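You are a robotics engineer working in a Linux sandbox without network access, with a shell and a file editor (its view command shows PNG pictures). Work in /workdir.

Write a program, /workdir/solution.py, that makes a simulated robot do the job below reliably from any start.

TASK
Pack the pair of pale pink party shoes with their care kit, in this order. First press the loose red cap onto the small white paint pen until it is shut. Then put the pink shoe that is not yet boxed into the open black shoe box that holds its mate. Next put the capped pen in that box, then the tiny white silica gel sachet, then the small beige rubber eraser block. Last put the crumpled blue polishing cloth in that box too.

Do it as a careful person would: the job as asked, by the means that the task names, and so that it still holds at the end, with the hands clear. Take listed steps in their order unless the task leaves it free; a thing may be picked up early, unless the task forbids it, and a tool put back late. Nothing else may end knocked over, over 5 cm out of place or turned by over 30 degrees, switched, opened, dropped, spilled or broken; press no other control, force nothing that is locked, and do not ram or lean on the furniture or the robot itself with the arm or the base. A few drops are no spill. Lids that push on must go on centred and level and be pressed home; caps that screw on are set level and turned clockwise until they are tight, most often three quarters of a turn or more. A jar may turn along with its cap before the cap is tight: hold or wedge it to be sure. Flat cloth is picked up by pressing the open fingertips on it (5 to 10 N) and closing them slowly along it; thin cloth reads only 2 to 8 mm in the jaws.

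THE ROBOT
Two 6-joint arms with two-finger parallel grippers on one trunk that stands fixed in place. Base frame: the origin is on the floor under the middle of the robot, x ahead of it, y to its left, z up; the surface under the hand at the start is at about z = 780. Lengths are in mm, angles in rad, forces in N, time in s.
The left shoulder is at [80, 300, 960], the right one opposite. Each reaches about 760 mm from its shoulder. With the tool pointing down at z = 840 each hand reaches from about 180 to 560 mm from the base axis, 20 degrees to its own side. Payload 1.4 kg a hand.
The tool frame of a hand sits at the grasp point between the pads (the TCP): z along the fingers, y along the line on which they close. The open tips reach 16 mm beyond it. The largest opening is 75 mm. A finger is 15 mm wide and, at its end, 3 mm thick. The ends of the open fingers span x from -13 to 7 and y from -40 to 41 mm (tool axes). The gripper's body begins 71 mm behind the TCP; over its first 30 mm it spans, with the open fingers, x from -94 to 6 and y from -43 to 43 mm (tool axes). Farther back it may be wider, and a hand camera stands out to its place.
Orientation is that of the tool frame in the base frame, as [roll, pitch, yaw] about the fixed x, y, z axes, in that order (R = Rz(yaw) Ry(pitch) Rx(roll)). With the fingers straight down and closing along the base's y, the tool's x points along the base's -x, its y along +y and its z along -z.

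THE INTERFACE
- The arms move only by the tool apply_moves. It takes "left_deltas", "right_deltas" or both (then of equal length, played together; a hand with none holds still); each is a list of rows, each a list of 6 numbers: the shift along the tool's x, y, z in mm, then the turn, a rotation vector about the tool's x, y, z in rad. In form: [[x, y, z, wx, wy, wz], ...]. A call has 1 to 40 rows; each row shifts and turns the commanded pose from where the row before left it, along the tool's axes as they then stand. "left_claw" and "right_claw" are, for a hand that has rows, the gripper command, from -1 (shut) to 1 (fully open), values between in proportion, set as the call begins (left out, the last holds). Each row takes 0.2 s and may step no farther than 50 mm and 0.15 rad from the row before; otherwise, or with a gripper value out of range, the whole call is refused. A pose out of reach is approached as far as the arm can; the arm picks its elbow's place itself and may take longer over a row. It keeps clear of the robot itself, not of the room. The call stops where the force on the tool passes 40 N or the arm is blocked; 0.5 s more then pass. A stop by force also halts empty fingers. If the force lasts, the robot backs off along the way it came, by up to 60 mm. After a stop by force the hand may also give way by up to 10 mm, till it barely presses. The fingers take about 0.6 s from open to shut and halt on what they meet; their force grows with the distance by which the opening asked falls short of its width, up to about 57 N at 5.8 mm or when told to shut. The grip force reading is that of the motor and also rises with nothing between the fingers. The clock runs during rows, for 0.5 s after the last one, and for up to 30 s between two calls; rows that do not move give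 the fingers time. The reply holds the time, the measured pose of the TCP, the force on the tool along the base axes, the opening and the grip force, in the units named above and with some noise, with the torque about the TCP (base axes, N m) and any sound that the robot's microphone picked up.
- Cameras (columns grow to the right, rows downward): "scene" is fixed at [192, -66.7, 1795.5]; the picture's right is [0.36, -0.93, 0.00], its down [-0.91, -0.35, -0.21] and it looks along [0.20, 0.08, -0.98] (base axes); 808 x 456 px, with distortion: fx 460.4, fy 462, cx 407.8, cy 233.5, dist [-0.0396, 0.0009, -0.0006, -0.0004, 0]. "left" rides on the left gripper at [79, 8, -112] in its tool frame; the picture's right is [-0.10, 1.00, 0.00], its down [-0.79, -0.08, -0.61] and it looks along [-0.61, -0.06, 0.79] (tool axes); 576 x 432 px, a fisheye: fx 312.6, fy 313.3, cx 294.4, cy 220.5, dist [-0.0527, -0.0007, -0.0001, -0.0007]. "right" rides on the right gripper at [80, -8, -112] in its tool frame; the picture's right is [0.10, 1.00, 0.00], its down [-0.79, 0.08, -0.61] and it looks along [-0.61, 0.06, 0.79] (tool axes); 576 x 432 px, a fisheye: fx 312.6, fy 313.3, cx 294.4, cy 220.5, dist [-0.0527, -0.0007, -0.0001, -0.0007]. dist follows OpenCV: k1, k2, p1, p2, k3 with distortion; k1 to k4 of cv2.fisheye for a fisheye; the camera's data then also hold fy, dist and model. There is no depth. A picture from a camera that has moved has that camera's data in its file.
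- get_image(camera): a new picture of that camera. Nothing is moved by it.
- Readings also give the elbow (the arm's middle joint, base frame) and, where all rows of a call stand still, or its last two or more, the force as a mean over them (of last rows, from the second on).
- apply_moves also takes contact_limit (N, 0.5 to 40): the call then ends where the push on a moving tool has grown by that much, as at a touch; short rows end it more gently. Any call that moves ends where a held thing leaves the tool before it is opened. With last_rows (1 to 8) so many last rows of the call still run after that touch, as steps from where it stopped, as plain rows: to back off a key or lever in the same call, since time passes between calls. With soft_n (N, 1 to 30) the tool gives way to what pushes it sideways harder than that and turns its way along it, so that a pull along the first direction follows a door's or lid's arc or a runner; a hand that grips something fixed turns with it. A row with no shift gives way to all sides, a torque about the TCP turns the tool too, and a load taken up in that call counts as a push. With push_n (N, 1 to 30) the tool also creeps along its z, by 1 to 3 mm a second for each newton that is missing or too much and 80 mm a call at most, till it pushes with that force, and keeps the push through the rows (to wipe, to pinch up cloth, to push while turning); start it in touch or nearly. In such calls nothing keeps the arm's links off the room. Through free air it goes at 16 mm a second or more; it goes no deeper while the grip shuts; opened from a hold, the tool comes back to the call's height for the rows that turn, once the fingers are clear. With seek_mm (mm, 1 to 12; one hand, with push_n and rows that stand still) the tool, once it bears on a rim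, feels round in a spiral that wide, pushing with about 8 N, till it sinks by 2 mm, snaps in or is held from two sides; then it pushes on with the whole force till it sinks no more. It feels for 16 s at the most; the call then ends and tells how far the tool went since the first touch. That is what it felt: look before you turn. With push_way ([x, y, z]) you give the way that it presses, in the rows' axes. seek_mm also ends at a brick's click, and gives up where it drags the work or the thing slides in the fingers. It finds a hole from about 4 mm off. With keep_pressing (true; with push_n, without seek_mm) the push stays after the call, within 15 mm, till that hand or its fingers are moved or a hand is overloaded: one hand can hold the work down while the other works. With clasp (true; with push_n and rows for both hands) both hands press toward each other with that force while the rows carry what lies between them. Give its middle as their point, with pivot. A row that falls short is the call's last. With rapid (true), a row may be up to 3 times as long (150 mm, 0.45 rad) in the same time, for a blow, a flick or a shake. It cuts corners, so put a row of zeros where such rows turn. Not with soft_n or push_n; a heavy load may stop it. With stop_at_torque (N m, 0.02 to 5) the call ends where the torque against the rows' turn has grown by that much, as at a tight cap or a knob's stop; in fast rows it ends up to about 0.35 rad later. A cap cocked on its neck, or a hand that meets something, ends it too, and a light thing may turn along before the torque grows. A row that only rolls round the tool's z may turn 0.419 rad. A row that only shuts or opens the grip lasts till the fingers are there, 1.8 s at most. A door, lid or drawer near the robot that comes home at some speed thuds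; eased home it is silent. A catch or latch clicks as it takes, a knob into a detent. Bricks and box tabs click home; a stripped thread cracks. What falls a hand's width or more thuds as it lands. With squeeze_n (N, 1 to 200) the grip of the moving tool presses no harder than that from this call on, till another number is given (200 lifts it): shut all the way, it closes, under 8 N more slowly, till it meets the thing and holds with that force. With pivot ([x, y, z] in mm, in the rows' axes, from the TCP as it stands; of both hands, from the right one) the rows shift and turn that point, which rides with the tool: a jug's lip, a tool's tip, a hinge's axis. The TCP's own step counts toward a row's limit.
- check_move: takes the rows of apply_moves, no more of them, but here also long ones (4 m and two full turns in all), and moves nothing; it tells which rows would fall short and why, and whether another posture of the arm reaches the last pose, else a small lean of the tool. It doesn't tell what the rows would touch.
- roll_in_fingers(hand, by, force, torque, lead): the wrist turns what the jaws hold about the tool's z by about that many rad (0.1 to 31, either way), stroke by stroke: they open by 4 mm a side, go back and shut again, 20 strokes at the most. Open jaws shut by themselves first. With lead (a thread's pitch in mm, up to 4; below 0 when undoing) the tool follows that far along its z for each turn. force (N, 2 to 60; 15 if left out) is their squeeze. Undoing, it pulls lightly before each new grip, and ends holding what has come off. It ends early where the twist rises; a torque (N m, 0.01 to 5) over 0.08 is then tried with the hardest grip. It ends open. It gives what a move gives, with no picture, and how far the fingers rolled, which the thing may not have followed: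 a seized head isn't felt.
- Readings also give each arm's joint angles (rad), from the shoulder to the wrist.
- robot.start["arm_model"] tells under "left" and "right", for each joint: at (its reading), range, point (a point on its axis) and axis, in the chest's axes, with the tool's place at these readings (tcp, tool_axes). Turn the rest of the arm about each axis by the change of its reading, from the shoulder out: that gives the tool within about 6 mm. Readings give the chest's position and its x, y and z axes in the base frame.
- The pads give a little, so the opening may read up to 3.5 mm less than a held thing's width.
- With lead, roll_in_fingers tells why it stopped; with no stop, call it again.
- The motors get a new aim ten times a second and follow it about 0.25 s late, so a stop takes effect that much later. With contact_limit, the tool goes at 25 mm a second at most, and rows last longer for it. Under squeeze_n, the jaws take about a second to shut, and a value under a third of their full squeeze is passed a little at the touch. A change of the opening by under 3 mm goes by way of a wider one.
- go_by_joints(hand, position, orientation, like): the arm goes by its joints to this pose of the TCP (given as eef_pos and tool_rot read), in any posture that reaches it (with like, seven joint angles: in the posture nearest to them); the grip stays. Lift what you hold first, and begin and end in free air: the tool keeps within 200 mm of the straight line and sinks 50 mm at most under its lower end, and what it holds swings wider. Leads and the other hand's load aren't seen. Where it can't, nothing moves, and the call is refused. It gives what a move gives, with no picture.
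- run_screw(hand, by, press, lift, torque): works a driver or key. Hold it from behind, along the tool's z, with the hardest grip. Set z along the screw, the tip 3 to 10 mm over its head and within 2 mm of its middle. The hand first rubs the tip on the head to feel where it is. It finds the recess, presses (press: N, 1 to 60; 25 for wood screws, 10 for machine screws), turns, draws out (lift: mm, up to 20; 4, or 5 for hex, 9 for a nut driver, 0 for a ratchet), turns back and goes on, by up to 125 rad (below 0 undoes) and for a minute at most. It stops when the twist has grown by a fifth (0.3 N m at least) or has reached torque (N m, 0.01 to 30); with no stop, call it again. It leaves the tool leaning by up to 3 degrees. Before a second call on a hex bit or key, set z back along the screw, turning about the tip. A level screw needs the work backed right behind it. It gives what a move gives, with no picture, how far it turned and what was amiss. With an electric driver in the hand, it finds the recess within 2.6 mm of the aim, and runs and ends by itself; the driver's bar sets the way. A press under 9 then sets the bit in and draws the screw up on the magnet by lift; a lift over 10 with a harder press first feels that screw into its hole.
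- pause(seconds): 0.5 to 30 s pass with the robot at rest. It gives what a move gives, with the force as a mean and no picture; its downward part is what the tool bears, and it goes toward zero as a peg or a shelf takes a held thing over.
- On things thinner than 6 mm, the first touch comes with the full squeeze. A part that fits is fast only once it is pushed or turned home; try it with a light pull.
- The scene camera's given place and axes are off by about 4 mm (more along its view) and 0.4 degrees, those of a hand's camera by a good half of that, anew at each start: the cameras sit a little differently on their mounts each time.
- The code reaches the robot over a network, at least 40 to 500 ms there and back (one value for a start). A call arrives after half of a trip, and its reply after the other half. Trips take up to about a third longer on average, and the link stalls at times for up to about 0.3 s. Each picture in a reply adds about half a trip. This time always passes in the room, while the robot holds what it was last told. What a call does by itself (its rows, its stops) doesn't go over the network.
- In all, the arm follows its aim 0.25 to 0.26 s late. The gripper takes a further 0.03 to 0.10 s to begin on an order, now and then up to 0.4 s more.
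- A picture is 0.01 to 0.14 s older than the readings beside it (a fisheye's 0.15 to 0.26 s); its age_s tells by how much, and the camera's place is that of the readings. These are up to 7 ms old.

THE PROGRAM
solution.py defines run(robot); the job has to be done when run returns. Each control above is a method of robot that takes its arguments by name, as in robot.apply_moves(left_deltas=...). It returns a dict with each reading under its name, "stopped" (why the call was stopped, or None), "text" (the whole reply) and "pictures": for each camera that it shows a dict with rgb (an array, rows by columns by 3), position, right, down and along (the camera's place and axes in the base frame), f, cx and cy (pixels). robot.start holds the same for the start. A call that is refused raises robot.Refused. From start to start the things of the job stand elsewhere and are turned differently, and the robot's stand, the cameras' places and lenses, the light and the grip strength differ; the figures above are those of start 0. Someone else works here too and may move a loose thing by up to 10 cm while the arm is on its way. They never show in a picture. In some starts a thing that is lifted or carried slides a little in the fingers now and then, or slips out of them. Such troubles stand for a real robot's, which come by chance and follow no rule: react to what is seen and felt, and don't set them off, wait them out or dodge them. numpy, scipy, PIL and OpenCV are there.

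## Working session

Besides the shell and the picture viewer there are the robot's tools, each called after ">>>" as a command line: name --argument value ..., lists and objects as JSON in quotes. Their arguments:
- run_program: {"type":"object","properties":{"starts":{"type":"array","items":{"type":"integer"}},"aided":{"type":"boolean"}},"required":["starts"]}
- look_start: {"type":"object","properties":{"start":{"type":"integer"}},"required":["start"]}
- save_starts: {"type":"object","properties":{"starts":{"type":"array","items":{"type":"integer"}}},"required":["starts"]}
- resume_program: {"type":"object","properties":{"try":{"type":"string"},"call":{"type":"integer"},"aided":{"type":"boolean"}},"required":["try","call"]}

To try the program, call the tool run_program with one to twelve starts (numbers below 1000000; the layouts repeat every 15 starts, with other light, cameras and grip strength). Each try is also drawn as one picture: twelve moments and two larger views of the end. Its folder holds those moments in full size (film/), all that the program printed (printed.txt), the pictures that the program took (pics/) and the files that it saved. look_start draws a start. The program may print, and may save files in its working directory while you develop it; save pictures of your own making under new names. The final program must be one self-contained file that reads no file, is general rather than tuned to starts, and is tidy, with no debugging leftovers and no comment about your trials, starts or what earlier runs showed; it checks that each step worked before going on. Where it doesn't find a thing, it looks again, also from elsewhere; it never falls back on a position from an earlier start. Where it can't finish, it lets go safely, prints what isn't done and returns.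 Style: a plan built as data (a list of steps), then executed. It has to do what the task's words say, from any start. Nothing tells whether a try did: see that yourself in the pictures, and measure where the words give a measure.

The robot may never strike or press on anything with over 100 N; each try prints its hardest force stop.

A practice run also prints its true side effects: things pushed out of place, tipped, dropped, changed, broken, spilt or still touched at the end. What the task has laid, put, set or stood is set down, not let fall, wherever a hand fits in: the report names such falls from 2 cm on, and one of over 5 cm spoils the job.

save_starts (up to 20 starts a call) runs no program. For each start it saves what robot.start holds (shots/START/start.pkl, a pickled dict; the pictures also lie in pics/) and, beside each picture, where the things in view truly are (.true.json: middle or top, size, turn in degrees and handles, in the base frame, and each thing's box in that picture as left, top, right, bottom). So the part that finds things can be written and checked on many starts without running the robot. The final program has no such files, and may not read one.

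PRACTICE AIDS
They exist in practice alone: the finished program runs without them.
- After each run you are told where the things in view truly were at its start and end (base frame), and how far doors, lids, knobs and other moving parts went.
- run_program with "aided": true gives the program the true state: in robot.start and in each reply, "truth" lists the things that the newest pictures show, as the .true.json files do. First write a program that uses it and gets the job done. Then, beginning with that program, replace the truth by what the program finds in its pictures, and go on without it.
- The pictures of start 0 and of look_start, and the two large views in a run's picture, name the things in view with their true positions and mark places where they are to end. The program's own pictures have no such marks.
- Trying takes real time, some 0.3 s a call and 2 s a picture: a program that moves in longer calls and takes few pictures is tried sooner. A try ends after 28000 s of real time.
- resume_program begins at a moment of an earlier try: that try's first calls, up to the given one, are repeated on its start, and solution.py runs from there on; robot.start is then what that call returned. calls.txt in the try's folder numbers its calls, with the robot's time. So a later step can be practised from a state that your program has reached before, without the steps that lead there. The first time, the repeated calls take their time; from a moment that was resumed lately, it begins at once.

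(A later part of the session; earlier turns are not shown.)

```bash
cd /workdir; cat src/c_edges.py src/d_arm.py src/e_hand.py
```

```text
def rim_samples():
    """Points along the outer edge of the box's rim, and the outward direction at each."""
    half, points, outward = BOX_INNER + BOX_WALL, [], []
    for axis, sign in product((0, 1), (1, -1)):
        normal, along = sign * np.eye(3)[axis], np.eye(3)[1 - axis]
        for step in np.arange(8 - half[1 - axis], half[1 - axis] - 7, 8):
            points.append(normal * half[axis] + along * step + (BOX_RIM - TABLE) * UP)
            outward.append(normal)
    return np.array(points), np.array(outward)


def find_rim(view, box, reach):
    """Rim points whose edge is seen within reach of them, with its pixels and its normals there."""
    points, outward = rim_samples()
    points, outward = box.to_base(points), outward @ yawed(box.yaw).T
    steps = np.arange(-reach - 6, reach + 6.1, 0.5)
    lines = points[:, None] + steps[:, None] * outward[:, None]
    falling = np.r_[np.ones(12), 0, -np.ones(12)][None] / 12
    edge = (cv2.filter2D(view.sample(view.grey, lines), -1, falling)
            - 3 * cv2.blur(1 - view.sample(view.clear, lines), (25, 1)) - 0.003 * abs(steps))[:, 12:-12]
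    seen = edge.max(1) > 0.45
    found = lines[seen, edge[seen].argmax(1) + 12]
    pixels = view.pixels(found)
    normals = (view.pixels(found + np.cross(outward[seen], UP)) - pixels)[:, ::-1] * [1, -1]
    return points[seen], pixels, normals / np.linalg.norm(normals, axis=1, keepdims=True)


class Strip:
    """A picture redrawn along a line in space: rows run along the line, columns across it."""

    STEP = 0.25

    def __init__(self, view, image, origin, way, span, half_width):
        self.origin, self.way = origin, way
        self.side = unit(np.cross(way, origin - view.position))
        self.along = np.arange(span[0], span[1] + 0.01, self.STEP)
        self.across = np.arange(-half_width, half_width + 0.01, self.STEP)
        self.values = view.sample(image, origin + self.along[:, None, None] * way + self.across[:, None] * self.side)

    def point(self, along, across):
        return self.origin + along * self.way + across * self.side

    def mean(self, length, width):
        """The mean over a window around each sample."""
        return cv2.blur(self.values, (int(width / self.STEP) | 1, int(length / self.STEP) | 1))

    def steps(self):
        """How fast the values rise across the line."""
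        return cv2.Sobel(self.values, cv2.CV_32F, 1, 0) / 2

    def fit_axis(self, strength, edges, slack, slant):
        """The axis whose edges (from, to, offset, weight) are the strongest, as a point and a direction."""
        offsets, slopes = np.arange(-slack, slack + 0.01, 0.1), np.arange(-slant, slant, 0.005)
        total = np.zeros((len(slopes), len(offsets)))
        for first, last, offset, weight in edges:
            for row in np.nonzero((self.along >= first) & (self.along <= last))[0][::2]:
                total += weight * np.interp(offsets + offset + slopes[:, None] * self.along[row],
                                            self.across, strength[row])
        slope, offset = np.unravel_index(total.argmax(), total.shape)
        return self.point(0, offsets[offset]), unit(self.way + slopes[slope] * self.side)


def find_nib(view, tip, way, reach):
    """The tip of the held pen's red nib, and the way that the pen points."""
    strip = Strip(view, view.red, tip - 3.5 * way, way, (-reach - 4, reach + 4), reach + 4)
    merit = 1.4 * strip.mean(6, 2) - 1.9 * strip.mean(7.5, 8)
    row, col = np.unravel_index(merit.argmax(), merit.shape)
    if merit[row, col] < 0.15:
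        raise Trouble("the pen's nib is not seen")
    rows, cols = slice(max(row - 18, 0), row + 19), slice(max(col - 10, 0), col + 11)
    weights = strip.values[rows, cols] * (strip.values[rows, cols] > 0.25 * strip.values[rows, cols].max())
    middle = strip.point(np.average(strip.along[rows], weights=weights.sum(1)),
                         np.average(strip.across[cols], weights=weights.sum(0)))
    strip = Strip(view, np.log(view.rgb + 10), middle, way, (-51, 0), 20)
    edges = [(first, last, sign * radius, 1) for first, last, radius in ((-50, -20, 6.2), (-14, -5, 3.5))
             for sign in (1, -1)]
    middle, way = strip.fit_axis(np.minimum(np.linalg.norm(strip.steps(), axis=2), 0.5), edges, 1, 0.2)
    return middle + 3.5 * way, way


def find_mouth(view, mouth, way, reach):
    """The middle of the held cap's mouth, and the way into it."""
    red = ramp(view.redder, 0.05, 0.75) * ramp(view.rgb[..., 0] - view.rgb[..., 1], 5, 20)
    strip = Strip(view, red, mouth, way, (-reach - 5, reach + 5), reach + 6)
    filled = strip.mean(5, 11)
    rise = filled[20:] - filled[:-20]
    row, col = np.unravel_index(rise.argmax(), rise.shape)
    if rise[row, col] < 0.35:
        raise Trouble("the cap's mouth is not seen")
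    strip = Strip(view, red, strip.point(strip.along[row + 10], strip.across[col]), way, (0, 23), 16)
    return strip.fit_axis(strip.steps(), [(2, 22, -6.9, 1), (2, 22, 6.9, -1)], 4, 0.22)

# ---------------------------------------------------------------- the arms

def finger_corners(opening, sign):
    """The corners of one wedge-shaped finger, in the tool frame."""
    sections = ((TIP, -9, 3), (-14, -24, 8), (-50, -43, 25), (-70, -55, 26))  # z, rear x, thickness
    return np.array([(x, sign * (opening / 2 + y), z)
                     for z, rear, thickness in sections for x in (rear, 6) for y in (0, thickness)])


def hand_parts(opening):
    """The convex pieces of a hand that its own camera sees."""
    return [finger_corners(opening, 1), finger_corners(opening, -1),
            block((-60, 12), np.linspace(-1, 1, 5) * max(opening / 2 + 27, 46), (-66, -150))]


def hand_points(opening):
    """Points close together on the underside of a hand with its camera, in the tool frame."""
    parts = [block(np.linspace(-94, 6, 9), np.linspace(-43, 43, 8), (-71,)),
             block((-88, -44, 0), (-38, 0, 38), (-105, -150, -190)),
             block(np.linspace(45, 102, 5), np.linspace(-25, 25, 5), (-94, -132))]
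    for sign in (1, -1):
        corners = finger_corners(opening, sign)
        edges = np.vstack(np.linspace(corners[:-4], corners[4:], 4))
        parts += [edges, (edges[1::4] + edges[3::4]) / 2]
    return np.vstack(parts)


class Chain:
    """The kinematics of one arm's six moving joints."""

    JOINTS = [0, 1, 3, 4, 5, 6]
    STIFFNESS = np.array([80.0, 80, 80, 10, 10, 10])  # N m per rad

    def __init__(self, start, side):
        model = start["arm_model"][side]
        chest, origin = np.array(start["chest axes"]).T, np.array(start["chest position"])
        self.rest = np.array(model["at"])[self.JOINTS]
        self.low, self.high = np.array(model["range"])[self.JOINTS].T
        self.low[2] = max(self.low[2], 0.3)  # the elbow stays up, short of the stretched arm
        self.points = np.array(model["point"])[self.JOINTS] @ chest.T + origin
        self.axes = np.array([unit(chest @ axis) for axis in np.array(model["axis"])[self.JOINTS]])
        self.tool = Frame(chest @ model["tcp"] + origin,
                          Rotation.from_matrix(chest @ np.array(model["tool_axes"]).T).as_matrix())

    def links(self, angles):
        """The tool's frame, and the point and axis of each joint."""
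        rotation, shift, points, axes = np.eye(3), np.zeros(3), [], []
        for point, axis, change in zip(self.points, self.axes, angles - self.rest):
            points.append(rotation @ point + shift)
            axes.append(rotation @ axis)
            step = turn(axes[-1] * change)
            rotation, shift = step @ rotation, step @ (shift - points[-1]) + points[-1]
        return Frame(shift, rotation) @ self.tool, np.array(points), np.array(axes)

    def frame(self, angles):
        return self.links(angles)[0]

    def solve(self, goal):
        """The joint angles for a frame of the tool, or None where it is out of reach."""
        angles = self.rest
        last = np.inf
        for round_ in range(30):
            tool, points, axes = self.links(angles)
            swing = cv2.Rodrigues(goal.rotation @ tool.rotation.T)[0].ravel()
            error = np.r_[goal.position - tool.position, 200 * swing]
            size = np.linalg.norm(error)
            if size < 0.05:
                return angles
            if round_ > 5 and size > 0.97 * last:
                break
            last = size
            jacobian = np.vstack([np.cross(axes, tool.position - points).T, 200 * axes.T])
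            step = np.linalg.solve(jacobian.T @ jacobian + 25 * np.eye(6), jacobian.T @ error)
            angles = np.clip(angles + step * min(1, 0.6 / abs(step).max()), self.low, self.high)
        return None

    def reaches(self, goal, margin=0.08):
        """Whether the tool gets there with the joints that far from their limits."""
        angles = self.solve(goal)
        return angles is not None and np.minimum(angles - self.low, self.high - angles).min() >= margin

    def pushing(self, angles, force, point):
        """The frame to command so that the soft joints, staying at these angles, exert the force."""
        _, points, axes = self.links(angles)
        return self.frame(angles + np.cross(axes, point - points) @ force / 1000 / self.STIFFNESS)


def drive(paths, **options):
    """Play paths of equal length together, given for each hand as frames of its readings."""
    hands = list(paths)
    for first in range(0, len(paths[hands[0]]), 40):
        rows = {f"{hand.side}_deltas": hand.rows(paths[hand][first:first + 40]) for hand in hands}
        try:
            reply = hands[0].robot.apply_moves(**rows, **options)
        except hands[0].robot.Refused as refusal:
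            raise Trouble(f"a move was refused: {refusal}")
        hands[0].readings.update(reply)
        for hand in hands:
            hand.aim = hand.reading if reply["stopped"] else paths[hand][first:first + 40][-1]
        if reply["stopped"]:
            raise Trouble(f"a move was stopped: {reply['stopped']}")
    return reply


@dataclass
class Load:
    """What a hand holds: the thing's frame in the tool frame, and the grasp that took it."""
    thing: "Thing"
    grip: "Grip"
    frame: Frame
    taken_at: Frame


class Hand:
    """An arm with its gripper and camera. Its frames are true ones, but for reading and aim."""

    CRUISE = 945.0  # the grasp point's height for travel, over the box and the heels in it
    SHAKE = np.array([0.014, 0.016, 0.016, 0.02, 0.02, 0.02])  # beyond the joints' friction
    FIRST_DOUBT = np.array([8, 8, 6, 0.05, 0.05, 0.05])
    LATER_DOUBT = np.array([4, 4, 3, 0.02, 0.02, 0.02])

    def __init__(self, robot, side, readings):
        self.robot, self.side, self.chain = robot, side, Chain(robot.start, side)
        self.readings = readings  # the latest, shared by both hands
        self.sign = 1 if side == "left" else -1
        self.shoulder = self.chain.points[0]
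        self.error, self.doubt = np.zeros(6), self.FIRST_DOUBT  # shift, then turn about the wrist's axes
        self.load = None
        self.aim = self.reading

    @property
    def reading(self):
        return Frame(np.array(self.readings[f"{self.side}_eef_pos"], float),
                     Rotation.from_euler("xyz", self.readings[f"{self.side}_tool_rot"]).as_matrix())

    @property
    def angles(self):
        return np.array(self.readings[f"{self.side}_joint angles"])[Chain.JOINTS]

    @property
    def width(self):
        return self.readings[f"{self.side}_gripper_width"]

    def offset(self, frame, error):
        along = frame.rotation[:, 2]
        level = unit(np.cross(UP, frame.position - 185 * along - self.shoulder))
        swing = error[3:] @ [level, unit(np.cross(level, along)), along]
        return frame.turned(swing, frame.position).shifted(error[:3])

    def as_read(self, frame):
        return self.offset(frame, -self.error)

    @property
    def frame(self):
        return self.offset(self.reading, self.error)

    @property
    def goal(self):
        return self.offset(self.aim, self.error)

    def reaches(self, frame, margin=0.08):
        return self.chain.reaches(self.as_read(frame), margin)

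    def rows(self, frames):
        steps = [last.inverse @ frame for last, frame in zip([self.aim] + frames, frames)]
        return [np.r_[step.position, turn_vector(step.rotation)].tolist() for step in steps]

    def follow(self, frames, opening=None, **options):
        if opening is not None:
            options[f"{self.side}_claw"] = float(np.clip(opening / 37.5 - 1, -1, 1))
        drive({self: [self.as_read(frame) for frame in frames]}, **options)

    def move(self, goal, step=30, **options):
        self.follow(straight(self.goal, goal, step) + [goal], **options)

    def overhead(self, frame, height):
        """The frame raised to a height; drawn in and leaned as far as the arm's reach asks."""
        raised = frame.shifted(max(height - frame.position[2], 0) * UP)
        inward = unit(at_height(self.shoulder - frame.position, 0))
        for excess in range(0, 130, 8):
            leaned = raised.turned(np.cross(UP, inward) * max(excess - 16, 0) / 150, raised.position)
            if self.reaches(leaned.shifted(excess * inward), 0.04):
                return leaned.shifted(excess * inward)
        raise Trouble(f"the {self.side} hand cannot get above its goal")

    def route(self, goal, height=CRUISE):
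        """The way up, across by the joints and down."""
        first, last = self.overhead(self.goal, height), self.overhead(goal, height)
        start, end = (self.chain.solve(self.as_read(frame)) for frame in (first, last))
        frames = straight(self.goal, first)
        count = int((abs(end - start) / [0.07, 0.08, 0.1, 0.1, 0.1, 0.1]).max()) + 1
        for part in np.arange(1, count) / count:
            frame = self.offset(self.chain.frame(start + part * (end - start)), self.error)
            frames += straight(frames[-1], frame.shifted(max(height - frame.position[2], 0) * UP), 45)
        return frames + straight(frames[-1], last, 45) + straight(last, goal)

    def shaken(self, frame, size):
        """The frame with the joints turned by a share of their shake."""
        angles = self.chain.solve(self.as_read(frame))
        return frame if angles is None else self.offset(self.chain.frame(angles + size * self.SHAKE), self.error)

    def settling(self, frame, size=1.0, fade=0.75):
        """A fading shake, which frees the joints of their friction and leaves them at the frame."""
        count = int(np.log(0.14) / np.log(fade)) + 1
        return [self.shaken(frame, size * (-fade) ** index) for index in range(count)] + [frame]

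    def travel(self, goal, height=CRUISE, **options):
        self.follow(self.route(goal, height) + [goal], **options)

    def place(self, goal, size=1.0, fade=0.75, **options):
        """Go straight to a frame and settle there."""
        self.follow(straight(self.goal, goal, 20) + self.settling(goal, size, fade), **options)

    def set_fingers(self, opening, rows=4, **options):
        self.follow([self.goal] * rows, opening, **options)

    def anchor(self):
        """Make sure of the commanded frame, which a stop leaves unknown."""
        orientation = Rotation.from_matrix(self.aim.rotation).as_euler("xyz")
        with contextlib.suppress(self.robot.Refused):
            self.readings.update(self.robot.go_by_joints(hand=self.side, position=self.aim.position.tolist(),
                                                         orientation=orientation.tolist()))

    def holds(self):
        """Whether the fingers still have their load; a lost one is forgotten."""
        if self.load and not self.load.grip.width[0] <= self.width <= self.load.grip.width[1]:
            self.load = None
        return self.load is not None

    def look(self):
        picture = self.robot.get_image(camera=self.side)["pictures"][self.side]
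        hidden = [self.reading.to_base(part) for part in hand_parts(self.width)]
        return View(picture, hidden).carried(self.reading, self.frame)

    def calibrate(self, box):
        """Learn the hand's error from the box's rim. False where too little of that is seen in its place."""
        view, frame, reading, error = self.look(), self.frame, self.reading, self.error
        view.grey  # worked out once, for all the carried copies

        def seen_with(error):
            return view.carried(frame, self.offset(reading, error))

        for reach in (30, 20, 10, 6, 6):
            points, pixels, normals = find_rim(seen_with(error), box, reach)
            if len(points) < 25:
                return False
            fit = least_squares(lambda error: np.r_[((seen_with(error).pixels(points) - pixels) * normals).sum(1),
                                                    2 * (error - self.error) / self.doubt],
                                error, loss="cauchy", f_scale=max(reach / 6, 1.5), x_scale=self.doubt)
            error = fit.x
        if (abs(fit.fun[:-6]) < 1.5).sum() < 25 or (abs(error - self.error) > 3 * self.doubt).any():
            return False
        self.error, self.doubt = error, self.LATER_DOUBT
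        return True
```

```bash
cd /workdir; cat src/f_plan.py src/g_cap.py
```

```text
# ---------------------------------------------------------------- the things

@dataclass(frozen=True)
class Grip:
    """One way to take a thing."""
    turn: float  # degrees of the hand's yaw against the thing's
    lean: float  # degrees
    width: tuple  # what the fingers read with the thing between them
    cost: float = 0.0
    back: float = 0.0  # how far the hand stands back to see all of the thing

    @property
    def opening(self):
        return min(self.width[1] + 24, 75)


@dataclass(frozen=True, eq=False)
class Thing:
    name: str
    shape: object
    solid: list  # stations (along, half width, height)
    grips: list
    spot: tuple = (0, 0, 0)  # the point of it that comes between the fingers
    pad: tuple = (0, 0, 10)  # and where, in the tool frame
    press: float = 0.0  # how far the hand is commanded beyond the table
    looks: tuple = (70, 30)  # heights over the grasp at which the hand looks
    carry: float = Hand.CRUISE
    room: float = 12.0  # the least distance of the grasp point from the box's walls

    def grasp(self, pose, grip):
        rotation = pointing_down(pose.yaw + np.radians(grip.turn), grip.lean)
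        position = pose.to_base(self.spot) - rotation @ self.pad
        tips = (finger_corners(0, 1) @ rotation.T)[:, 2].min()
        return Frame(at_height(position, max(position[2], TABLE - tips)), rotation)


def grips(turns, leans, width, cost=0.0):
    """Grips at all these turns and leans; the first lean is the best."""
    return [Grip(turn_, lean, width, cost + 0.25 * abs(lean - leans[0])) for turn_ in turns for lean in leans]


LEANS = (14, 6, 22, 30, 38)
SHOE_SOLID = [(-124, 18, 114), (-105, 30, 98), (-85, 32, 82), (-50, 32, 52), (-20, 32, 33),
              (5, 36, 22), (25, 37, 36), (45, 35, 44), (90, 19, 32), (124, 3, 16)]

OPEN_PEN = Thing("pen", PEN, [(-46, 7, 13), (46, 7, 13)], grips([180], (0, 10, 20, 30), (8, 15)), press=9)
CAP = Thing("cap", STANDING_CAP, oblong(14, 14, 32),
            [Grip(turn_, 25, (9, 17), abs(turn_ - 40) / 10) for turn_ in range(-20, 101, 20)],
            spot=(0, 0, 28), pad=(-4, 0, 0), looks=(75, 30))
LOOSE_SHOE = Thing("shoe", SHOE, SHOE_SOLID,
                   [Grip(0, 10, (46, 69)), Grip(0, 20, (46, 69), 5), Grip(180, 28, (46, 69), back=120)],
                   spot=(-72, 3, 60), pad=(0, 0, 0), looks=(105,), carry=985)
SHUT_PEN = Thing("capped pen", CAPPED_PEN, [(-46, 7, 13), (57, 7, 14)], grips([0, 180], LEANS, (8, 15)),
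                 spot=(4, 0, 0), press=9)
GEL_SACHET = Thing("sachet", SACHET, oblong(46, 23, 4),
                   grips([0, 180], LEANS, (15, 27)) + grips([90, 270], LEANS, (36, 50), 10), pad=(1, 0, 15), press=12)
RUBBER = Thing("eraser", ERASER, oblong(56, 40, 16),
               grips([0, 180], LEANS, (34, 45)) + grips([90, 270], LEANS, (50, 61), 6), pad=(0, 0, 8), press=3)
BLUE_CLOTH = Thing("cloth", CLOTH, oblong(40, 40, 20), grips([0, 15, -15, 30], (20, 26, 32, 37, 41, 45), (0.8, 45)),
                   pad=(0, 0, 12), press=14, looks=(70,), carry=1030, room=70)


# ---------------------------------------------------------------- the room to move in

class Terrain:
    """A map of the known things' heights, and of where unknown things stand."""

    CELL, CENTRE, REACH = 4, np.array([450.0, 0.0]), 640
    CLUTTER_TOP = 960.0

    def __init__(self, view, box, solids):
        self.plane = grid(self.CENTRE, self.REACH, self.CELL, TABLE)
        outside = (abs(box.from_base(self.plane)[..., :2]) - BOX_INNER).max(-1)
        self.heights = np.select([outside < -1, outside < 8], [BOX_FLOOR + 4, BOX_RIM], TABLE).astype(np.float32)
        for pose, stations, raised in solids:
            points = pose.to_base(band(stations, 2))
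            np.maximum.at(self.heights.ravel(), self.cells(points), points[:, 2] + raised)
        beyond_rim = (abs(box.from_base(view.cast(self.plane, BOX_RIM))[..., :2]) - BOX_INNER).max(-1)
        covered = ((view.sample(view.covered - view.blue, self.plane) > 0.5)
                   & (np.minimum(outside, beyond_rim) > 14) & (self.plane[..., 0] > box.x - 100))
        self.clutter = cv2.blur(cv2.morphologyEx(covered.astype(np.float32), cv2.MORPH_OPEN, self.disc(28)), (7, 7))

    def disc(self, radius):
        return cv2.getStructuringElement(cv2.MORPH_ELLIPSE, (2 * (radius // self.CELL) + 1,) * 2)

    def steps(self, offsets):
        """Offsets as steps in the flattened map."""
        return np.rint(offsets[..., :2] / self.CELL).astype(int) @ [len(self.plane), 1]

    def cells(self, points):
        return self.steps(points - self.plane[0, 0])

    def widened(self, margin):
        return cv2.dilate(self.heights, self.disc(margin)).ravel()

    def choose_grip(self, hand, thing, pose):
        """The grip within reach that keeps the hand farthest from everything else."""
        maps, options = (self.widened(4), self.widened(12)), []
        for grip in thing.grips:
            grasp = thing.grasp(pose, grip)
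            if not (hand.reaches(grasp) and hand.reaches(grasp.shifted(thing.looks[-1] * UP))):
                continue
            points = grasp.to_base(hand_points(grip.opening))
            cells, z = self.cells(points), points[:, 2]
            sunk = [max((heights[cells] - z).max(), 0) for heights in maps]
            risk = (self.clutter.ravel()[cells] * np.maximum(self.CLUTTER_TOP - z, 0)).mean()
            options.append((grip.cost + 2 * sunk[0] + 0.4 * sunk[1] + 3 * risk, len(options), grip))
        if not options:
            raise Trouble(f"the {thing.name} is out of the {hand.side} hand's reach")
        return min(options)[2]

    def choose_spot(self, hand, box):
        """The tool's frame within reach at which its load comes to rest lowest in the box."""
        load = hand.load
        half = BOX_INNER - load.thing.room
        spots = box.to_base(block(*(np.linspace(-h, h, int(h / 3) + 1) for h in half), (0,)))
        cells, radii = self.cells(spots), np.linalg.norm((spots - hand.shoulder)[:, :2], axis=1)
        underside = load.frame.to_base(band(load.thing.solid, 5) * [1, 1, 0])
        points = np.vstack([hand_points(hand.width + 10), underside])
        maps = self.widened(4), self.widened(12)
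        heading = np.arctan2(box.y - hand.shoulder[1], box.x - hand.shoulder[0])
        options, queue = [], []
        for yaw, tilt, bank in product(np.radians(range(-105, 106, 15)), (0, -12, 12, 24), (0, -15, 15)):
            rotation = pointing_down(heading + yaw, load.grip.lean + tilt, bank)
            offsets = points @ rotation.T
            offsets = offsets[offsets[:, 2] < 125]
            reached = cells[:, None] + self.steps(offsets)
            tight, roomy = ((heights[reached] - offsets[:, 2].astype(np.float32)).max(1) for heights in maps)
            costs = 0.7 * tight + 0.3 * roomy + 0.3 * np.hypot(tilt, bank) + 0.02 * radii
            heapq.heappush(queue, (costs.min(), len(options)))
            options.append((rotation, tight, costs))
        while queue[0][0] < np.inf:
            index = queue[0][1]
            rotation, heights, costs = options[index]
            best = costs.argmin()
            frame = Frame(at_height(spots[best], heights[best]), rotation)
            if hand.reaches(frame) and hand.reaches(Frame(at_height(spots[best], BOX_RIM + 45), rotation), 0.05):
                return frame
            costs[radii > radii[best] - 8] = np.inf
            heapq.heapreplace(queue, (costs.min(), index))
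        raise Trouble(f"the box is out of the {hand.side} hand's reach")


# ---------------------------------------------------------------- capping

class Capping:
    """Joins the pen in the left hand and the cap in the right one, in the air between the arms."""

    MEETING = np.array([330.0, 155.0, 912.0])
    WAY = np.array([0.0, -0.8, 0.6])  # the pen points this way
    PEN_SPIN, CAP_SPIN = np.radians([-8, -97])  # about that, so that the cameras look across each other
    SHUT_DEPTH = 21.5  # of the nib's tip in the cap

    def __init__(self, left, right):
        self.left, self.right = left, right
        self.nib, self.pen_way = left.load.frame.to_base([46, 0, 6.2]), left.load.frame.rotation[:, 0]
        self.mouth, self.cap_way = right.load.frame.position, right.load.frame.rotation[:, 2]
        self.shift, self.bend = np.zeros(3), np.zeros(3)  # where the cameras see the cap, against the readings

    def holding(self, point, way, spin, gap):
        """The tool frame that brings a held point, and the way through it, onto the meeting line."""
        closing = turn(self.WAY * spin) @ unit(np.cross(self.WAY, UP))
        rotation = Rotation.align_vectors([self.WAY, closing], [way, [0, 1, 0]])[0].as_matrix()
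        return Frame(self.MEETING + gap * self.WAY - rotation @ point, rotation)

    def lines(self):
        """The nib's tip, the pen's way, the cap's mouth and the way into it, by the readings."""
        left, right = self.left.frame, self.right.frame
        return (left.to_base(self.nib), left.rotation @ self.pen_way,
                right.to_base(self.mouth), right.rotation @ self.cap_way)

    def gauge(self, reach):
        """Measure with both hand cameras how the cap lies against the pen."""
        views = self.left.look(), self.right.look()
        nib, way, mouth, into = self.lines()
        pens = [find_nib(views[0], nib, way, reach), find_nib(views[1], nib - self.shift, way, reach)]
        caps = [find_mouth(views[0], mouth + self.shift, into, reach), find_mouth(views[1], mouth, into, reach)]
        sides = [unit(np.cross(way, pen[0] - view.position)) for pen, view in zip(pens, views)]
        lengthwise = unit(np.cross(pens[0][0] - views[0].position, sides[0]))
        apart, bent = np.moveaxis(np.array(caps) - pens, 1, 0)
        offset = np.linalg.solve(sides + [lengthwise], np.r_[(apart * sides).sum(1), apart[0] @ lengthwise])
        bend = np.linalg.solve(sides + [way], np.r_[(bent * sides).sum(1), 0])
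        self.nib = self.left.frame.inverse.to_base(pens[0][0])
        self.pen_way = pens[0][1] @ self.left.frame.rotation
        self.shift, self.bend = offset - (mouth - pens[0][0]), bend - (into - pens[0][1])

    def misfit(self):
        """The gap from the nib to the mouth, the cap's sideways offset, and its turn out of line."""
        nib, way, mouth, into = self.lines()
        offset = mouth + self.shift - nib
        return offset @ way, offset - (offset @ way) * way, np.cross(way, into + self.bend)

    def in_line(self, gap):
        """The right hand's frame that puts the cap on the pen's line, that far ahead of the nib."""
        _, way, mouth, _ = self.lines()
        now, aside, swing = self.misfit()
        return self.right.frame.turned(-swing, mouth).shifted((gap - now) * way - aside)

    def meet(self):
        pen = self.holding(self.nib, self.pen_way, self.PEN_SPIN, 0)
        cap = self.holding(self.mouth, self.cap_way, self.CAP_SPIN, 26)
        self.left.travel(pen)
        self.left.place(pen)
        self.right.travel(cap.shifted(70 * self.WAY))
        self.right.place(cap)
        self.gauge(18)

    def line_up(self):
        for gap in (12, 7, 7, 7, 7, 7):
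            self.right.place(self.in_line(gap), fade=0.84)
            self.gauge(7)
            gap, aside, swing = self.misfit()
            if gap < 10 and np.linalg.norm(aside) < 1.5 and np.linalg.norm(swing) < 0.05:
                return

    def slide_on(self):
        """Push the cap lightly over the pen's neck, shaking it in. False where it does not get there."""
        shakes = np.random.default_rng(0)
        for size in (0.5, 0.9, 1.3):
            goal = self.in_line(-self.SHUT_DEPTH - 6 * size)
            frames = straight(self.right.goal, goal, 1.5) + [goal] * 8
            signs = np.repeat(shakes.choice((-1, 1), (len(frames), 6)), 2, 0)
            self.right.follow([self.right.shaken(frame, size * signs[index] * (-1) ** index)
                               for index, frame in enumerate(frames)] + [goal])
            gap, aside, _ = self.misfit()
            if np.linalg.norm(aside) > 6:
                return False
            if gap < -15:
                return True
        return False

    def press(self):
        """Press the two together with both arms, then ease off. True where the cap snapped home."""
        _, way, mouth, _ = self.lines()
        postures = {self.left: (self.left.angles, way), self.right: (self.right.angles, -way)}

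        def push(forces):
            return drive({hand: [hand.chain.pushing(angles, force * direction, mouth) for force in forces]
                          for hand, (angles, direction) in postures.items()})["text"]

        force, heard = 3, ""
        for harder in (18, 26):
            heard += push(np.r_[np.arange(force, harder, 1.5), [harder] * 3])
            force = harder
            if "snap" in heard or "click" in heard:
                break
        push(np.r_[np.arange(force, 0, -3), 0, 0])
        return "snap" in heard or "click" in heard

    def part(self):
        """Draw the right hand back along the pen."""
        self.right.move(self.right.frame.shifted(60 * self.lines()[1]), step=10)

    def join(self):
        """True where the pen is shut; the cap is then left on it."""
        self.meet()
        self.line_up()
        shut = self.slide_on() and self.press()
        if shut:
            self.right.load = None
            self.right.set_fingers(45)
        self.part()
        return shut
```

```bash
cd /workdir; cat src/h_job.py; cat mock.py; cat dbg.py; cat geo.py mont.py
```

```text
# ---------------------------------------------------------------- the job

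class Job:
    """What is known of the table, and what the hands can do on it."""

    TABLE_MIDDLE = np.array([500.0, 0.0])

    def __init__(self, robot):
        self.robot = robot
        readings = dict(robot.start)
        self.left, self.right = self.hands = Hand(robot, "left", readings), Hand(robot, "right", readings)
        self.loose = [OPEN_PEN, CAP, LOOSE_SHOE, GEL_SACHET, RUBBER, BLUE_CLOTH]
        self.places = {}  # of the loose things, as last seen
        self.box, self.scene, self.shoes = None, None, []
        self.laid = []  # small things in the box: (pose, solid, height of the underside)
        self.let_go = set()  # things that left the fingers over the box

    # ---- looking

    def park(self, hand):
        """Take the hand out of the way and out of the scene camera's view."""
        rest = Frame(np.array([280, 400 * hand.sign, 1010.0]), pointing_down(0.4 * hand.sign))
        if np.linalg.norm(hand.goal.position - rest.position) > 30:
            hand.travel(rest, hand.load.thing.carry if hand.load else Hand.CRUISE)

    def in_box(self, points, margin=0.0):
        return (abs(self.box.from_base(points)[..., :2]) < BOX_INNER + margin).all(-1)

    def search(self, view, thing):
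        """Where a thing lies on the table outside the box, in a picture."""
        reach = 800 if thing is BLUE_CLOTH else 620

        def allowed(points):
            radii = [np.linalg.norm((points - hand.shoulder)[..., :2], axis=-1) for hand in self.hands]
            return (np.minimum(*radii) < reach) & ~self.in_box(points, 10)

        return thing.shape.search(view, self.TABLE_MIDDLE, 440, allowed)

    def boxed_shoes(self):
        yaws = self.box.yaw + np.radians([end + turn_ for end in (0, 180) for turn_ in range(-16, 17, 8)])
        lanes = (self.box.to_base([0, side * 38, 0])[:2] for side in (1, -1))
        found = [BOXED_SHOE.search(self.scene, lane, 20, yaws=yaws) for lane in lanes]
        found = sorted((pose for pose in found if pose), key=lambda pose: -pose.score)
        return found[:1] if len(found) == 2 and found[0].distance(found[1]) < 45 else found

    def survey(self):
        """Park the hands and see with the scene camera where everything is."""
        for hand in self.hands:
            self.park(hand)
        self.scene = View(self.robot.get_image(camera="scene")["pictures"]["scene"])
        box = BOX.search(self.scene, self.TABLE_MIDDLE, 300)
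        if box is None:
            raise Trouble("the shoe box is not seen")
        self.box = box
        self.shoes = self.boxed_shoes()
        self.places = {thing: self.search(self.scene, thing) for thing in self.loose}

    def lookout(self, hand, height=955, ahead=-55, aside=165):
        """A frame beside the box from which the hand sees its rim and the table."""
        return hand.overhead(Frame(self.box.to_base([ahead, aside * hand.sign, 0]), DOWN), height)

    def sight_box(self, hand):
        """Calibrate the hand on the box's rim."""
        height = hand.load.thing.carry if hand.load else 955
        for ahead, aside in ((-55, 165), (-100, 110)):
            frame = self.lookout(hand, height, ahead, aside)
            hand.travel(frame, height)
            if hand.calibrate(self.box):
                return
        raise Trouble(f"the {hand.side} hand does not see the box where it was")

    def locate(self, thing):
        """Where a loose thing lies. What the scene camera misses, the hands look for."""
        for hand, (ahead, aside) in product(self.hands, ((-55, 165), (-130, 260), (40, 260))):
            if self.places.get(thing) is None and not hand.load:
                hand.travel(self.lookout(hand, 1000, ahead, aside), opening=75)
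                self.places[thing] = self.search(hand.look(), thing)
                self.park(hand)
        if self.places.get(thing) is None:
            raise Trouble(f"the {thing.name} is not found")
        return self.places[thing]

    def terrain(self, without=None):
        solids = [(pose, SHOE_SOLID, BOX_FLOOR + 3 - TABLE) for pose in self.shoes] + self.laid
        solids += [(pose, thing.solid, 0) for thing, pose in self.places.items() if pose and thing is not without]
        return Terrain(self.scene, self.box, solids)

    # ---- handling

    def pick(self, hand, thing):
        pose = self.locate(thing)
        grip = self.terrain(thing).choose_grip(hand, thing, pose)
        if hand.doubt is Hand.FIRST_DOUBT:
            self.sight_box(hand)
        for height in thing.looks:
            grasp = thing.grasp(pose, grip)
            back = grip.back * unit(at_height(grasp.rotation[:, 0], 0))
            hover = hand.overhead(grasp.shifted(back), grasp.position[2] + height)
            if height == thing.looks[0]:
                hand.travel(hover, opening=75)
            hand.place(hover)
            pose = thing.shape.confirm(hand.look(), pose)
            if pose is None:
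                raise Trouble(f"the {thing.name} is not where it was seen")
        grasp = thing.grasp(pose, grip)
        if grip.back:
            hand.move(hand.overhead(grasp, hover.position[2]))
        hand.place(grasp.shifted(10 * UP if thing.press else 0), 0.8, opening=grip.opening)
        if thing.press:
            hand.move(grasp.shifted(-thing.press * UP), step=5)
        if hand.frame.position[2] > grasp.position[2] + 9:
            raise Trouble(f"the fingers met something above the {thing.name}")
        held = hand.frame.inverse @ pose.frame
        hand.set_fingers(0, 8, squeeze_n=20)
        hand.set_fingers(0, 2, squeeze_n=200)
        hand.load = Load(thing, grip, held.shifted([0, -held.to_base(thing.spot)[1], 0]), grasp)
        self.places[thing] = None
        self.check_load(hand, thing)
        hand.move(hand.overhead(grasp, grasp.position[2] + 35), step=10)
        self.check_load(hand, thing)

    @staticmethod
    def check_load(hand, thing):
        if not hand.holds():
            raise Trouble(f"the {thing.name} is not in the fingers, which read {hand.width} mm")

    def release(self, hand):
        """Open the fingers just enough, and draw them straight up."""
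        thing, hand.load = hand.load.thing, None
        if self.in_box(hand.frame.position):
            self.let_go.add(thing)
        hand.set_fingers(hand.width + (35 if thing is BLUE_CLOTH else 10), 5)
        hand.move(hand.overhead(hand.goal, hand.frame.position[2] + 45), step=8)

    def put_back(self, hand):
        """Set the load down where it was taken."""
        thing, grasp = hand.load.thing, hand.load.taken_at
        hand.travel(grasp.shifted(20 * UP), thing.carry)
        hand.move(grasp.shifted(-3 * UP), step=5)
        self.release(hand)

    def recover(self):
        """After trouble: free the fingers, rise, and make sure of the commanded frames."""
        for hand in self.hands:
            had = hand.load
            if had and not hand.holds() and self.in_box(hand.frame.position):
                self.let_go.add(had.thing)
            if not hand.load:
                hand.set_fingers(hand.width + 12)
        for hand in reversed(self.hands):
            hand.move(hand.overhead(hand.goal, hand.load.thing.carry if hand.load else Hand.CRUISE), step=15)
            hand.anchor()
            self.park(hand)

    # ---- the steps

    def cap_pen(self, thing):
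        if not self.right.load:
            self.pick(self.right, CAP)
            self.right.travel(Frame(Capping.MEETING + [0, -230, 90], pointing_down(0.9, 25)))
        if not self.left.load:
            self.pick(self.left, OPEN_PEN)
        if not Capping(self.left, self.right).join():
            raise Trouble("the cap did not go on")
        self.loose = [thing] + [other for other in self.loose if other not in (OPEN_PEN, CAP)]
        self.park(self.right)
        self.put_back(self.left)

    def is_capped(self, thing):
        return thing in self.loose

    def take(self, thing):
        """The hand that holds the thing, having picked it up if need be."""
        for hand in self.hands:
            if hand.load and hand.load.thing is thing:
                return hand
            if hand.load:
                self.put_back(hand)
                self.survey()
        pose = self.locate(thing)
        hand = min(self.hands, key=lambda hand: np.linalg.norm(pose.xy - hand.shoulder[:2]))
        self.pick(hand, thing)
        return hand

    def pack_shoe(self, thing):
        if len(self.shoes) != 1:
            raise Trouble("the shoe in the box is not seen")
        hand, mate = self.take(thing), self.shoes[0]
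        mate_y = self.box.from_base(at_height(mate.xy, TABLE))[1]
        side, facing = -np.sign(mate_y), 1 if hand.load.grip.turn == 0 else -1
        alongside = facing * np.cos(mate.yaw - self.box.yaw) > 0
        lane = (mate_y + side * (38 + BOX_INNER[1])) / 2 - (0 if alongside else 6 * side)
        resting = Pose(*self.box.to_base([-4 * facing, lane, 0])[:2], self.box.yaw + (np.pi if facing < 0 else 0))
        goal = resting.frame.shifted((BOX_FLOOR - TABLE) * UP) @ hand.load.frame.inverse
        # The wide front of the shoe passes the rim turned toward the middle of the box.
        inward = goal.turned(-side * facing * np.radians(4 if alongside else 1) * UP, goal.position)
        self.sight_box(hand)
        hand.travel(hand.overhead(inward, thing.carry), thing.carry)
        hand.calibrate(self.box)
        hand.place(inward.shifted(105 * UP))
        self.check_load(hand, thing)
        for frame, height in ((inward, 80), (inward, 60), (inward, 40), (goal, 20), (goal, 0)):
            hand.move(frame.shifted(height * UP), step=7)
            if hand.frame.position[2] > goal.position[2] + max(height + 6, 28):
                raise Trouble("the shoe caught on its way into the box")
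        self.check_load(hand, thing)
        self.release(hand)

    def is_shoe_boxed(self, thing):
        return self.is_boxed(thing) and len(self.shoes) == 2

    def pack(self, thing):
        hand = self.take(thing)
        goal = self.terrain().choose_spot(hand, self.box)
        self.sight_box(hand)
        hand.travel(hand.overhead(goal, thing.carry), thing.carry)
        hand.calibrate(self.box)
        hand.place(hand.overhead(goal, max(BOX_RIM + 45, goal.position[2] + 20)))
        hand.place(goal.shifted(18 * UP), 0.7)
        self.check_load(hand, thing)
        hand.move(goal.shifted(-9 * UP), step=5)
        if hand.frame.position[2] > goal.position[2] + 20:
            raise Trouble(f"the {thing.name} met something high in the box")
        laid = hand.frame @ hand.load.frame
        self.laid.append((Pose(*laid.position[:2], np.arctan2(*laid.rotation[1::-1, 0])),
                          thing.solid, laid.position[2] - TABLE))
        self.release(hand)

    def is_boxed(self, thing):
        """Whether the thing was let go over the box and is nowhere on the table."""
        if self.places.get(thing) is not None:
            self.let_go.discard(thing)
        return thing in self.let_go


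@dataclass(frozen=True)
class Step:
    words: str
    action: object
    check: object
    thing: Thing


PLAN = [
    Step("press the cap onto the pen", Job.cap_pen, Job.is_capped, SHUT_PEN),
    Step("put the shoe into the box", Job.pack_shoe, Job.is_shoe_boxed, LOOSE_SHOE),
    Step("put the pen into the box", Job.pack, Job.is_boxed, SHUT_PEN),
    Step("put the sachet into the box", Job.pack, Job.is_boxed, GEL_SACHET),
    Step("put the eraser into the box", Job.pack, Job.is_boxed, RUBBER),
    Step("put the cloth into the box", Job.pack, Job.is_boxed, BLUE_CLOTH),
]
TRIES = 5


def carry_out(job, step):
    """Try a step until the survey after it shows it done."""
    troubled = job.box is None
    for _ in range(2 * TRIES):
        try:
            if troubled:
                job.recover()
            else:
                step.action(job, step.thing)
            job.survey()
            troubled = False
            if step.check(job, step.thing):
                return True
        except Trouble as trouble:
            print(f"{step.words}: {trouble}")
            troubled = True
    return False


def run(robot):
    job = Job(robot)
    for number, step in enumerate(PLAN):
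        if not carry_out(job, step):
            for hand in job.hands:
                with contextlib.suppress(Trouble):
                    if hand.load:
                        job.put_back(hand)
                    job.park(hand)
            print("Not done:", "; ".join(step.words for step in PLAN[number:]))
            return
        print("Done:", step.words)
import lib, sys, time
from lib import *; from geo import load
np.set_printoptions(precision=1,suppress=True,linewidth=200)
class Mock:
    class Refused(Exception): pass
    def __init__(s,n):
        s.start=load(n); s.ch={k:Chain(s.start,k) for k in('left','right')}; s.t=0; s.calls=0; s.pics=0
        s.fr={k:Frame(np.array(s.start[k+'_eef_pos']),Rotation.from_euler('xyz',s.start[k+'_tool_rot']).as_matrix()) for k in s.ch}; s.w={'left':75,'right':75}; s.next=0
    def reply(s):
        r=dict(stopped=None,text='heard: snap',pictures=s.start['pictures']); s.calls+=1
        for k,f in s.fr.items():
            q=s.ch[k].solve(f); q=np.zeros(6) if q is None else q
            r[k+'_eef_pos']=f.position; r[k+'_tool_rot']=Rotation.from_matrix(f.rotation).as_euler('xyz'); r[k+'_joint angles']=np.insert(q,2,0); r[k+'_gripper_width']=s.w[k]
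        return r
    def apply_moves(s,**a):
        for k in s.ch:
            rows=a.get(k+'_deltas',[]); assert len(rows)<=40
            for r in rows:
                r=np.array(r); assert np.linalg.norm(r[:3])<=50 and np.linalg.norm(r[3:])<=.15,r
                s.fr[k]=s.fr[k]@Frame(r[:3],turn(r[3:]))
                if s.ch[k].solve(s.fr[k]) is None: print('   unreachable',k,s.fr[k].position)
            if k+'_claw' in a: s.w[k]=s.next if a[k+'_claw']==-1 else (a[k+'_claw']+1)*37.5
        s.t+=.7+.2*max(len(a.get(k+'_deltas',[])) for k in s.ch); return s.reply()
    def pause(s,seconds): s.t+=seconds; return s.reply()
    def get_image(s,camera): s.pics+=1; s.t+=.4; return s.reply()
    def go_by_joints(s,**a): return s.reply()
def ang(R):
    e=Rotation.from_matrix(R@DOWN.T).as_euler('ZYX',degrees=True); return e*[1,-1,1]
Shape.confirm=lambda s,v,p:p; BluePatch.confirm=staticmethod(lambda v,p:p)
def cal(s,b): s.doubt=Hand.LATER_DOUBT; s.robot.pics+=1; return True
Hand.calibrate=cal; Capping.gauge=lambda s,r:None
cg=Terrain.choose_grip
def cg2(s,h,t,p):
    g=cg(s,h,t,p); h.robot.next=np.mean(g.width); f=t.grasp(p,g); print('  grip',t.name,h.side,f.position,ang(f.rotation),'w',g.width); return g
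Terrain.choose_grip=cg2
cs=Terrain.choose_spot
def cs2(s,h,b):
    t=time.time(); f=cs(s,h,b); print('       spot',b.from_base(f.position),ang(f.rotation),'%.1fs'%(time.time()-t)); return f
Terrain.choose_spot=cs2
sv=Job.survey
def sv2(s):
    sv(s)
    if SHUT_PEN in s.loose: s.places[SHUT_PEN]=Job.search(s,s.scene,OPEN_PEN)
    for t in s.let_go: s.places[t]=None
    if LOOSE_SHOE in s.let_go: s.shoes.append(s.mockshoe)
Job.survey=sv2
rl=Job.release
def rl2(s,h):
    if h.load.thing is LOOSE_SHOE:
        f=h.frame@h.load.frame; s.mockshoe=Pose(*f.position[:2],np.arctan2(*f.rotation[1::-1,0])); print('       shoe',s.box.from_base(f.position),np.degrees(s.mockshoe.yaw).round())
    rl(s,h)
Job.release=rl2
lib.print=lambda *a:None if a[0]=='Done:' else print(*a)
for n in map(int,sys.argv[1:]):
    print('start',n); m=Mock(n); t=time.time(); run(m); print('  time %.0f calls %d pics %d cpu %.0f'%(m.t,m.calls,m.pics,time.time()-t))
from lib import *; from geo import loadpic; from mont import mont
np.set_printoptions(precision=2,suppress=True,linewidth=200)
CAM={'left':np.array([79,8,-112.]),'right':np.array([80,-8,-112.])}
AX={'left':np.array([[-.1,1,0],[-.79,-.08,-.61],[-.61,-.06,.79]]),'right':np.array([[.1,1,0],[-.79,.08,-.61],[-.61,.06,.79]])}
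def handpose(c,side):
    A=np.array([c['right'],c['down'],c['along']]); R=Rotation.from_matrix(A.T@AX[side]).as_matrix(); return c['position']-R@CAM[side],R
def hview(path,w=75):
    c=loadpic(path)
    if path.endswith('scene'): return View(c)
    p,R=handpose(c,path.split('_')[-1]); v=View(c,[P@R.T+p for P in hand_parts(w)]); v.tcp,v.R=p,R; return v
def show(v,shape=None,pose=None,bg=None,txt=''):
    im=np.clip(v.rgb[...,::-1]*(.55+.45*v.clear[...,None])*1.15,0,255).astype(np.uint8) if bg is None else cv2.cvtColor((bg*255).astype(np.uint8),cv2.COLOR_GRAY2BGR)
    im=np.ascontiguousarray(im)
    if pose is not None:
        for c,w,P in shape.parts:
            for x,y in v.pixels(pose.to_base(P)):
                if 0<=x<im.shape[1]-1 and 0<=y<im.shape[0]-1: im[int(y+.5),int(x+.5)]=(0,255,0) if w>0 else (0,0,255)
        txt+=' %.2f (%.0f,%.0f) %.0f'%(pose.score,pose.x,pose.y,np.degrees(pose.yaw))
    cv2.putText(im,txt,(4,im.shape[0]-8),0,.55,(0,255,255),2); return im
import numpy as np, cv2, pickle, json
def project(cam,P):
    P=np.asarray(P,float).reshape(-1,3)
    R=np.array([cam['right'],cam['down'],cam['along']],float)
    q=(P-np.array(cam['position']))@R.T
    d=cam['dist']
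    x=q[:,0]/q[:,2]; y=q[:,1]/q[:,2]
    if cam['model']=='fisheye':
        r=np.hypot(q[:,0],q[:,1]); th=np.arctan2(r,q[:,2])
        thd=th*(1+d[0]*th**2+d[1]*th**4+d[2]*th**6+d[3]*th**8)
        s=thd/np.maximum(r,1e-9); xd=q[:,0]*s; yd=q[:,1]*s
    else:
        r2=x*x+y*y; k=1+d[0]*r2+d[1]*r2**2+d[4]*r2**3
        xd=x*k+2*d[2]*x*y+d[3]*(r2+2*x*x); yd=y*k+d[2]*(r2+2*y*y)+2*d[3]*x*y
    return np.stack([cam['f']*xd+cam['cx'],cam['fy']*yd+cam['cy']],1)
def ortho(cam,x0,x1,y0,y1,z,res=1.0):
    xs=np.arange(x1,x0,-res); ys=np.arange(y1,y0,-res)
    X,Y=np.meshgrid(xs,ys,indexing='ij')
    uv=project(cam,np.stack([X,Y,np.full_like(X,z)],-1)).reshape(X.shape+(2,)).astype(np.float32)
    return cv2.remap(cam['rgb'],uv[...,0],uv[...,1],cv2.INTER_CUBIC)
def load(s): return pickle.load(open(f'/workdir/shots/{s}/start.pkl','rb'))
def truth(s,c='scene'): return {t['name']:t for t in json.load(open(f'/workdir/shots/{s}/pics/000_{c}.true.json'))['things']}
def loadpic(path):
    c=json.load(open(path+'.json')); c['rgb']=cv2.imread(path+'.png')[...,::-1].copy()
    for k in ('position','right','down','along','dist'): c[k]=np.array(c[k],float)
    return c
def corners(t):
    a=np.radians(t['yaw']); sx,sy,sz=t['size']; c=np.array(t['centre'])
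    ex=np.array([np.cos(a),np.sin(a),0]); ey=np.array([-np.sin(a),np.cos(a),0])
    return np.array([c+i*sx/2*ex+j*sy/2*ey+[0,0,sz/2] for i,j in((1,1),(1,-1),(-1,-1),(-1,1))])
def overlay(cam,T,sc=1.5):
    im=cv2.resize(cam['rgb'][...,::-1].copy(),None,fx=sc,fy=sc,interpolation=cv2.INTER_CUBIC)
    def pl(P,closed=True,col=(0,255,0)):
        P=np.array(P,float)
        if closed: P=np.vstack([P,P[:1]])
        Q=np.vstack([np.linspace(P[i],P[i+1],12) for i in range(len(P)-1)])
        cv2.polylines(im,[(((project(cam,Q)+.5)*sc-.5)*16).astype(np.int32)],False,col,1,cv2.LINE_AA,4)
    for n in('silica gel sachet','crepe eraser'):
        if n in T: pl(corners(T[n]))
    p=np.array(T['paint pen']['centre']); d=np.array([np.cos(.035),np.sin(.035),0])*45.5
    pl([p-d,p+d],False)
    b=T['open shoe box']; pl(corners(dict(centre=[b['top'][0],b['top'][1],822],size=[174,287,84],yaw=-92)))
    return im
import cv2,numpy as np,sys
def mont(files,cols=2,sc=1.0,out='/workdir/view/a.png'):
    ims=[cv2.imread(f) if isinstance(f,str) else f for f in files]
    h=max(i.shape[0] for i in ims); w=max(i.shape[1] for i in ims)
    ims=[cv2.copyMakeBorder(i,0,h-i.shape[0],0,w-i.shape[1],cv2.BORDER_CONSTANT) for i in ims]
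    while len(ims)%cols: ims.append(np.zeros_like(ims[0]))
    m=np.vstack([np.hstack(ims[k:k+cols]) for k in range(0,len(ims),cols)])
    cv2.imwrite(out,cv2.resize(m,None,fx=sc,fy=sc,interpolation=cv2.INTER_CUBIC if sc>1 else cv2.INTER_AREA))
if __name__=='__main__': mont(sys.argv[3:],int(sys.argv[1]),float(sys.argv[2]))
```

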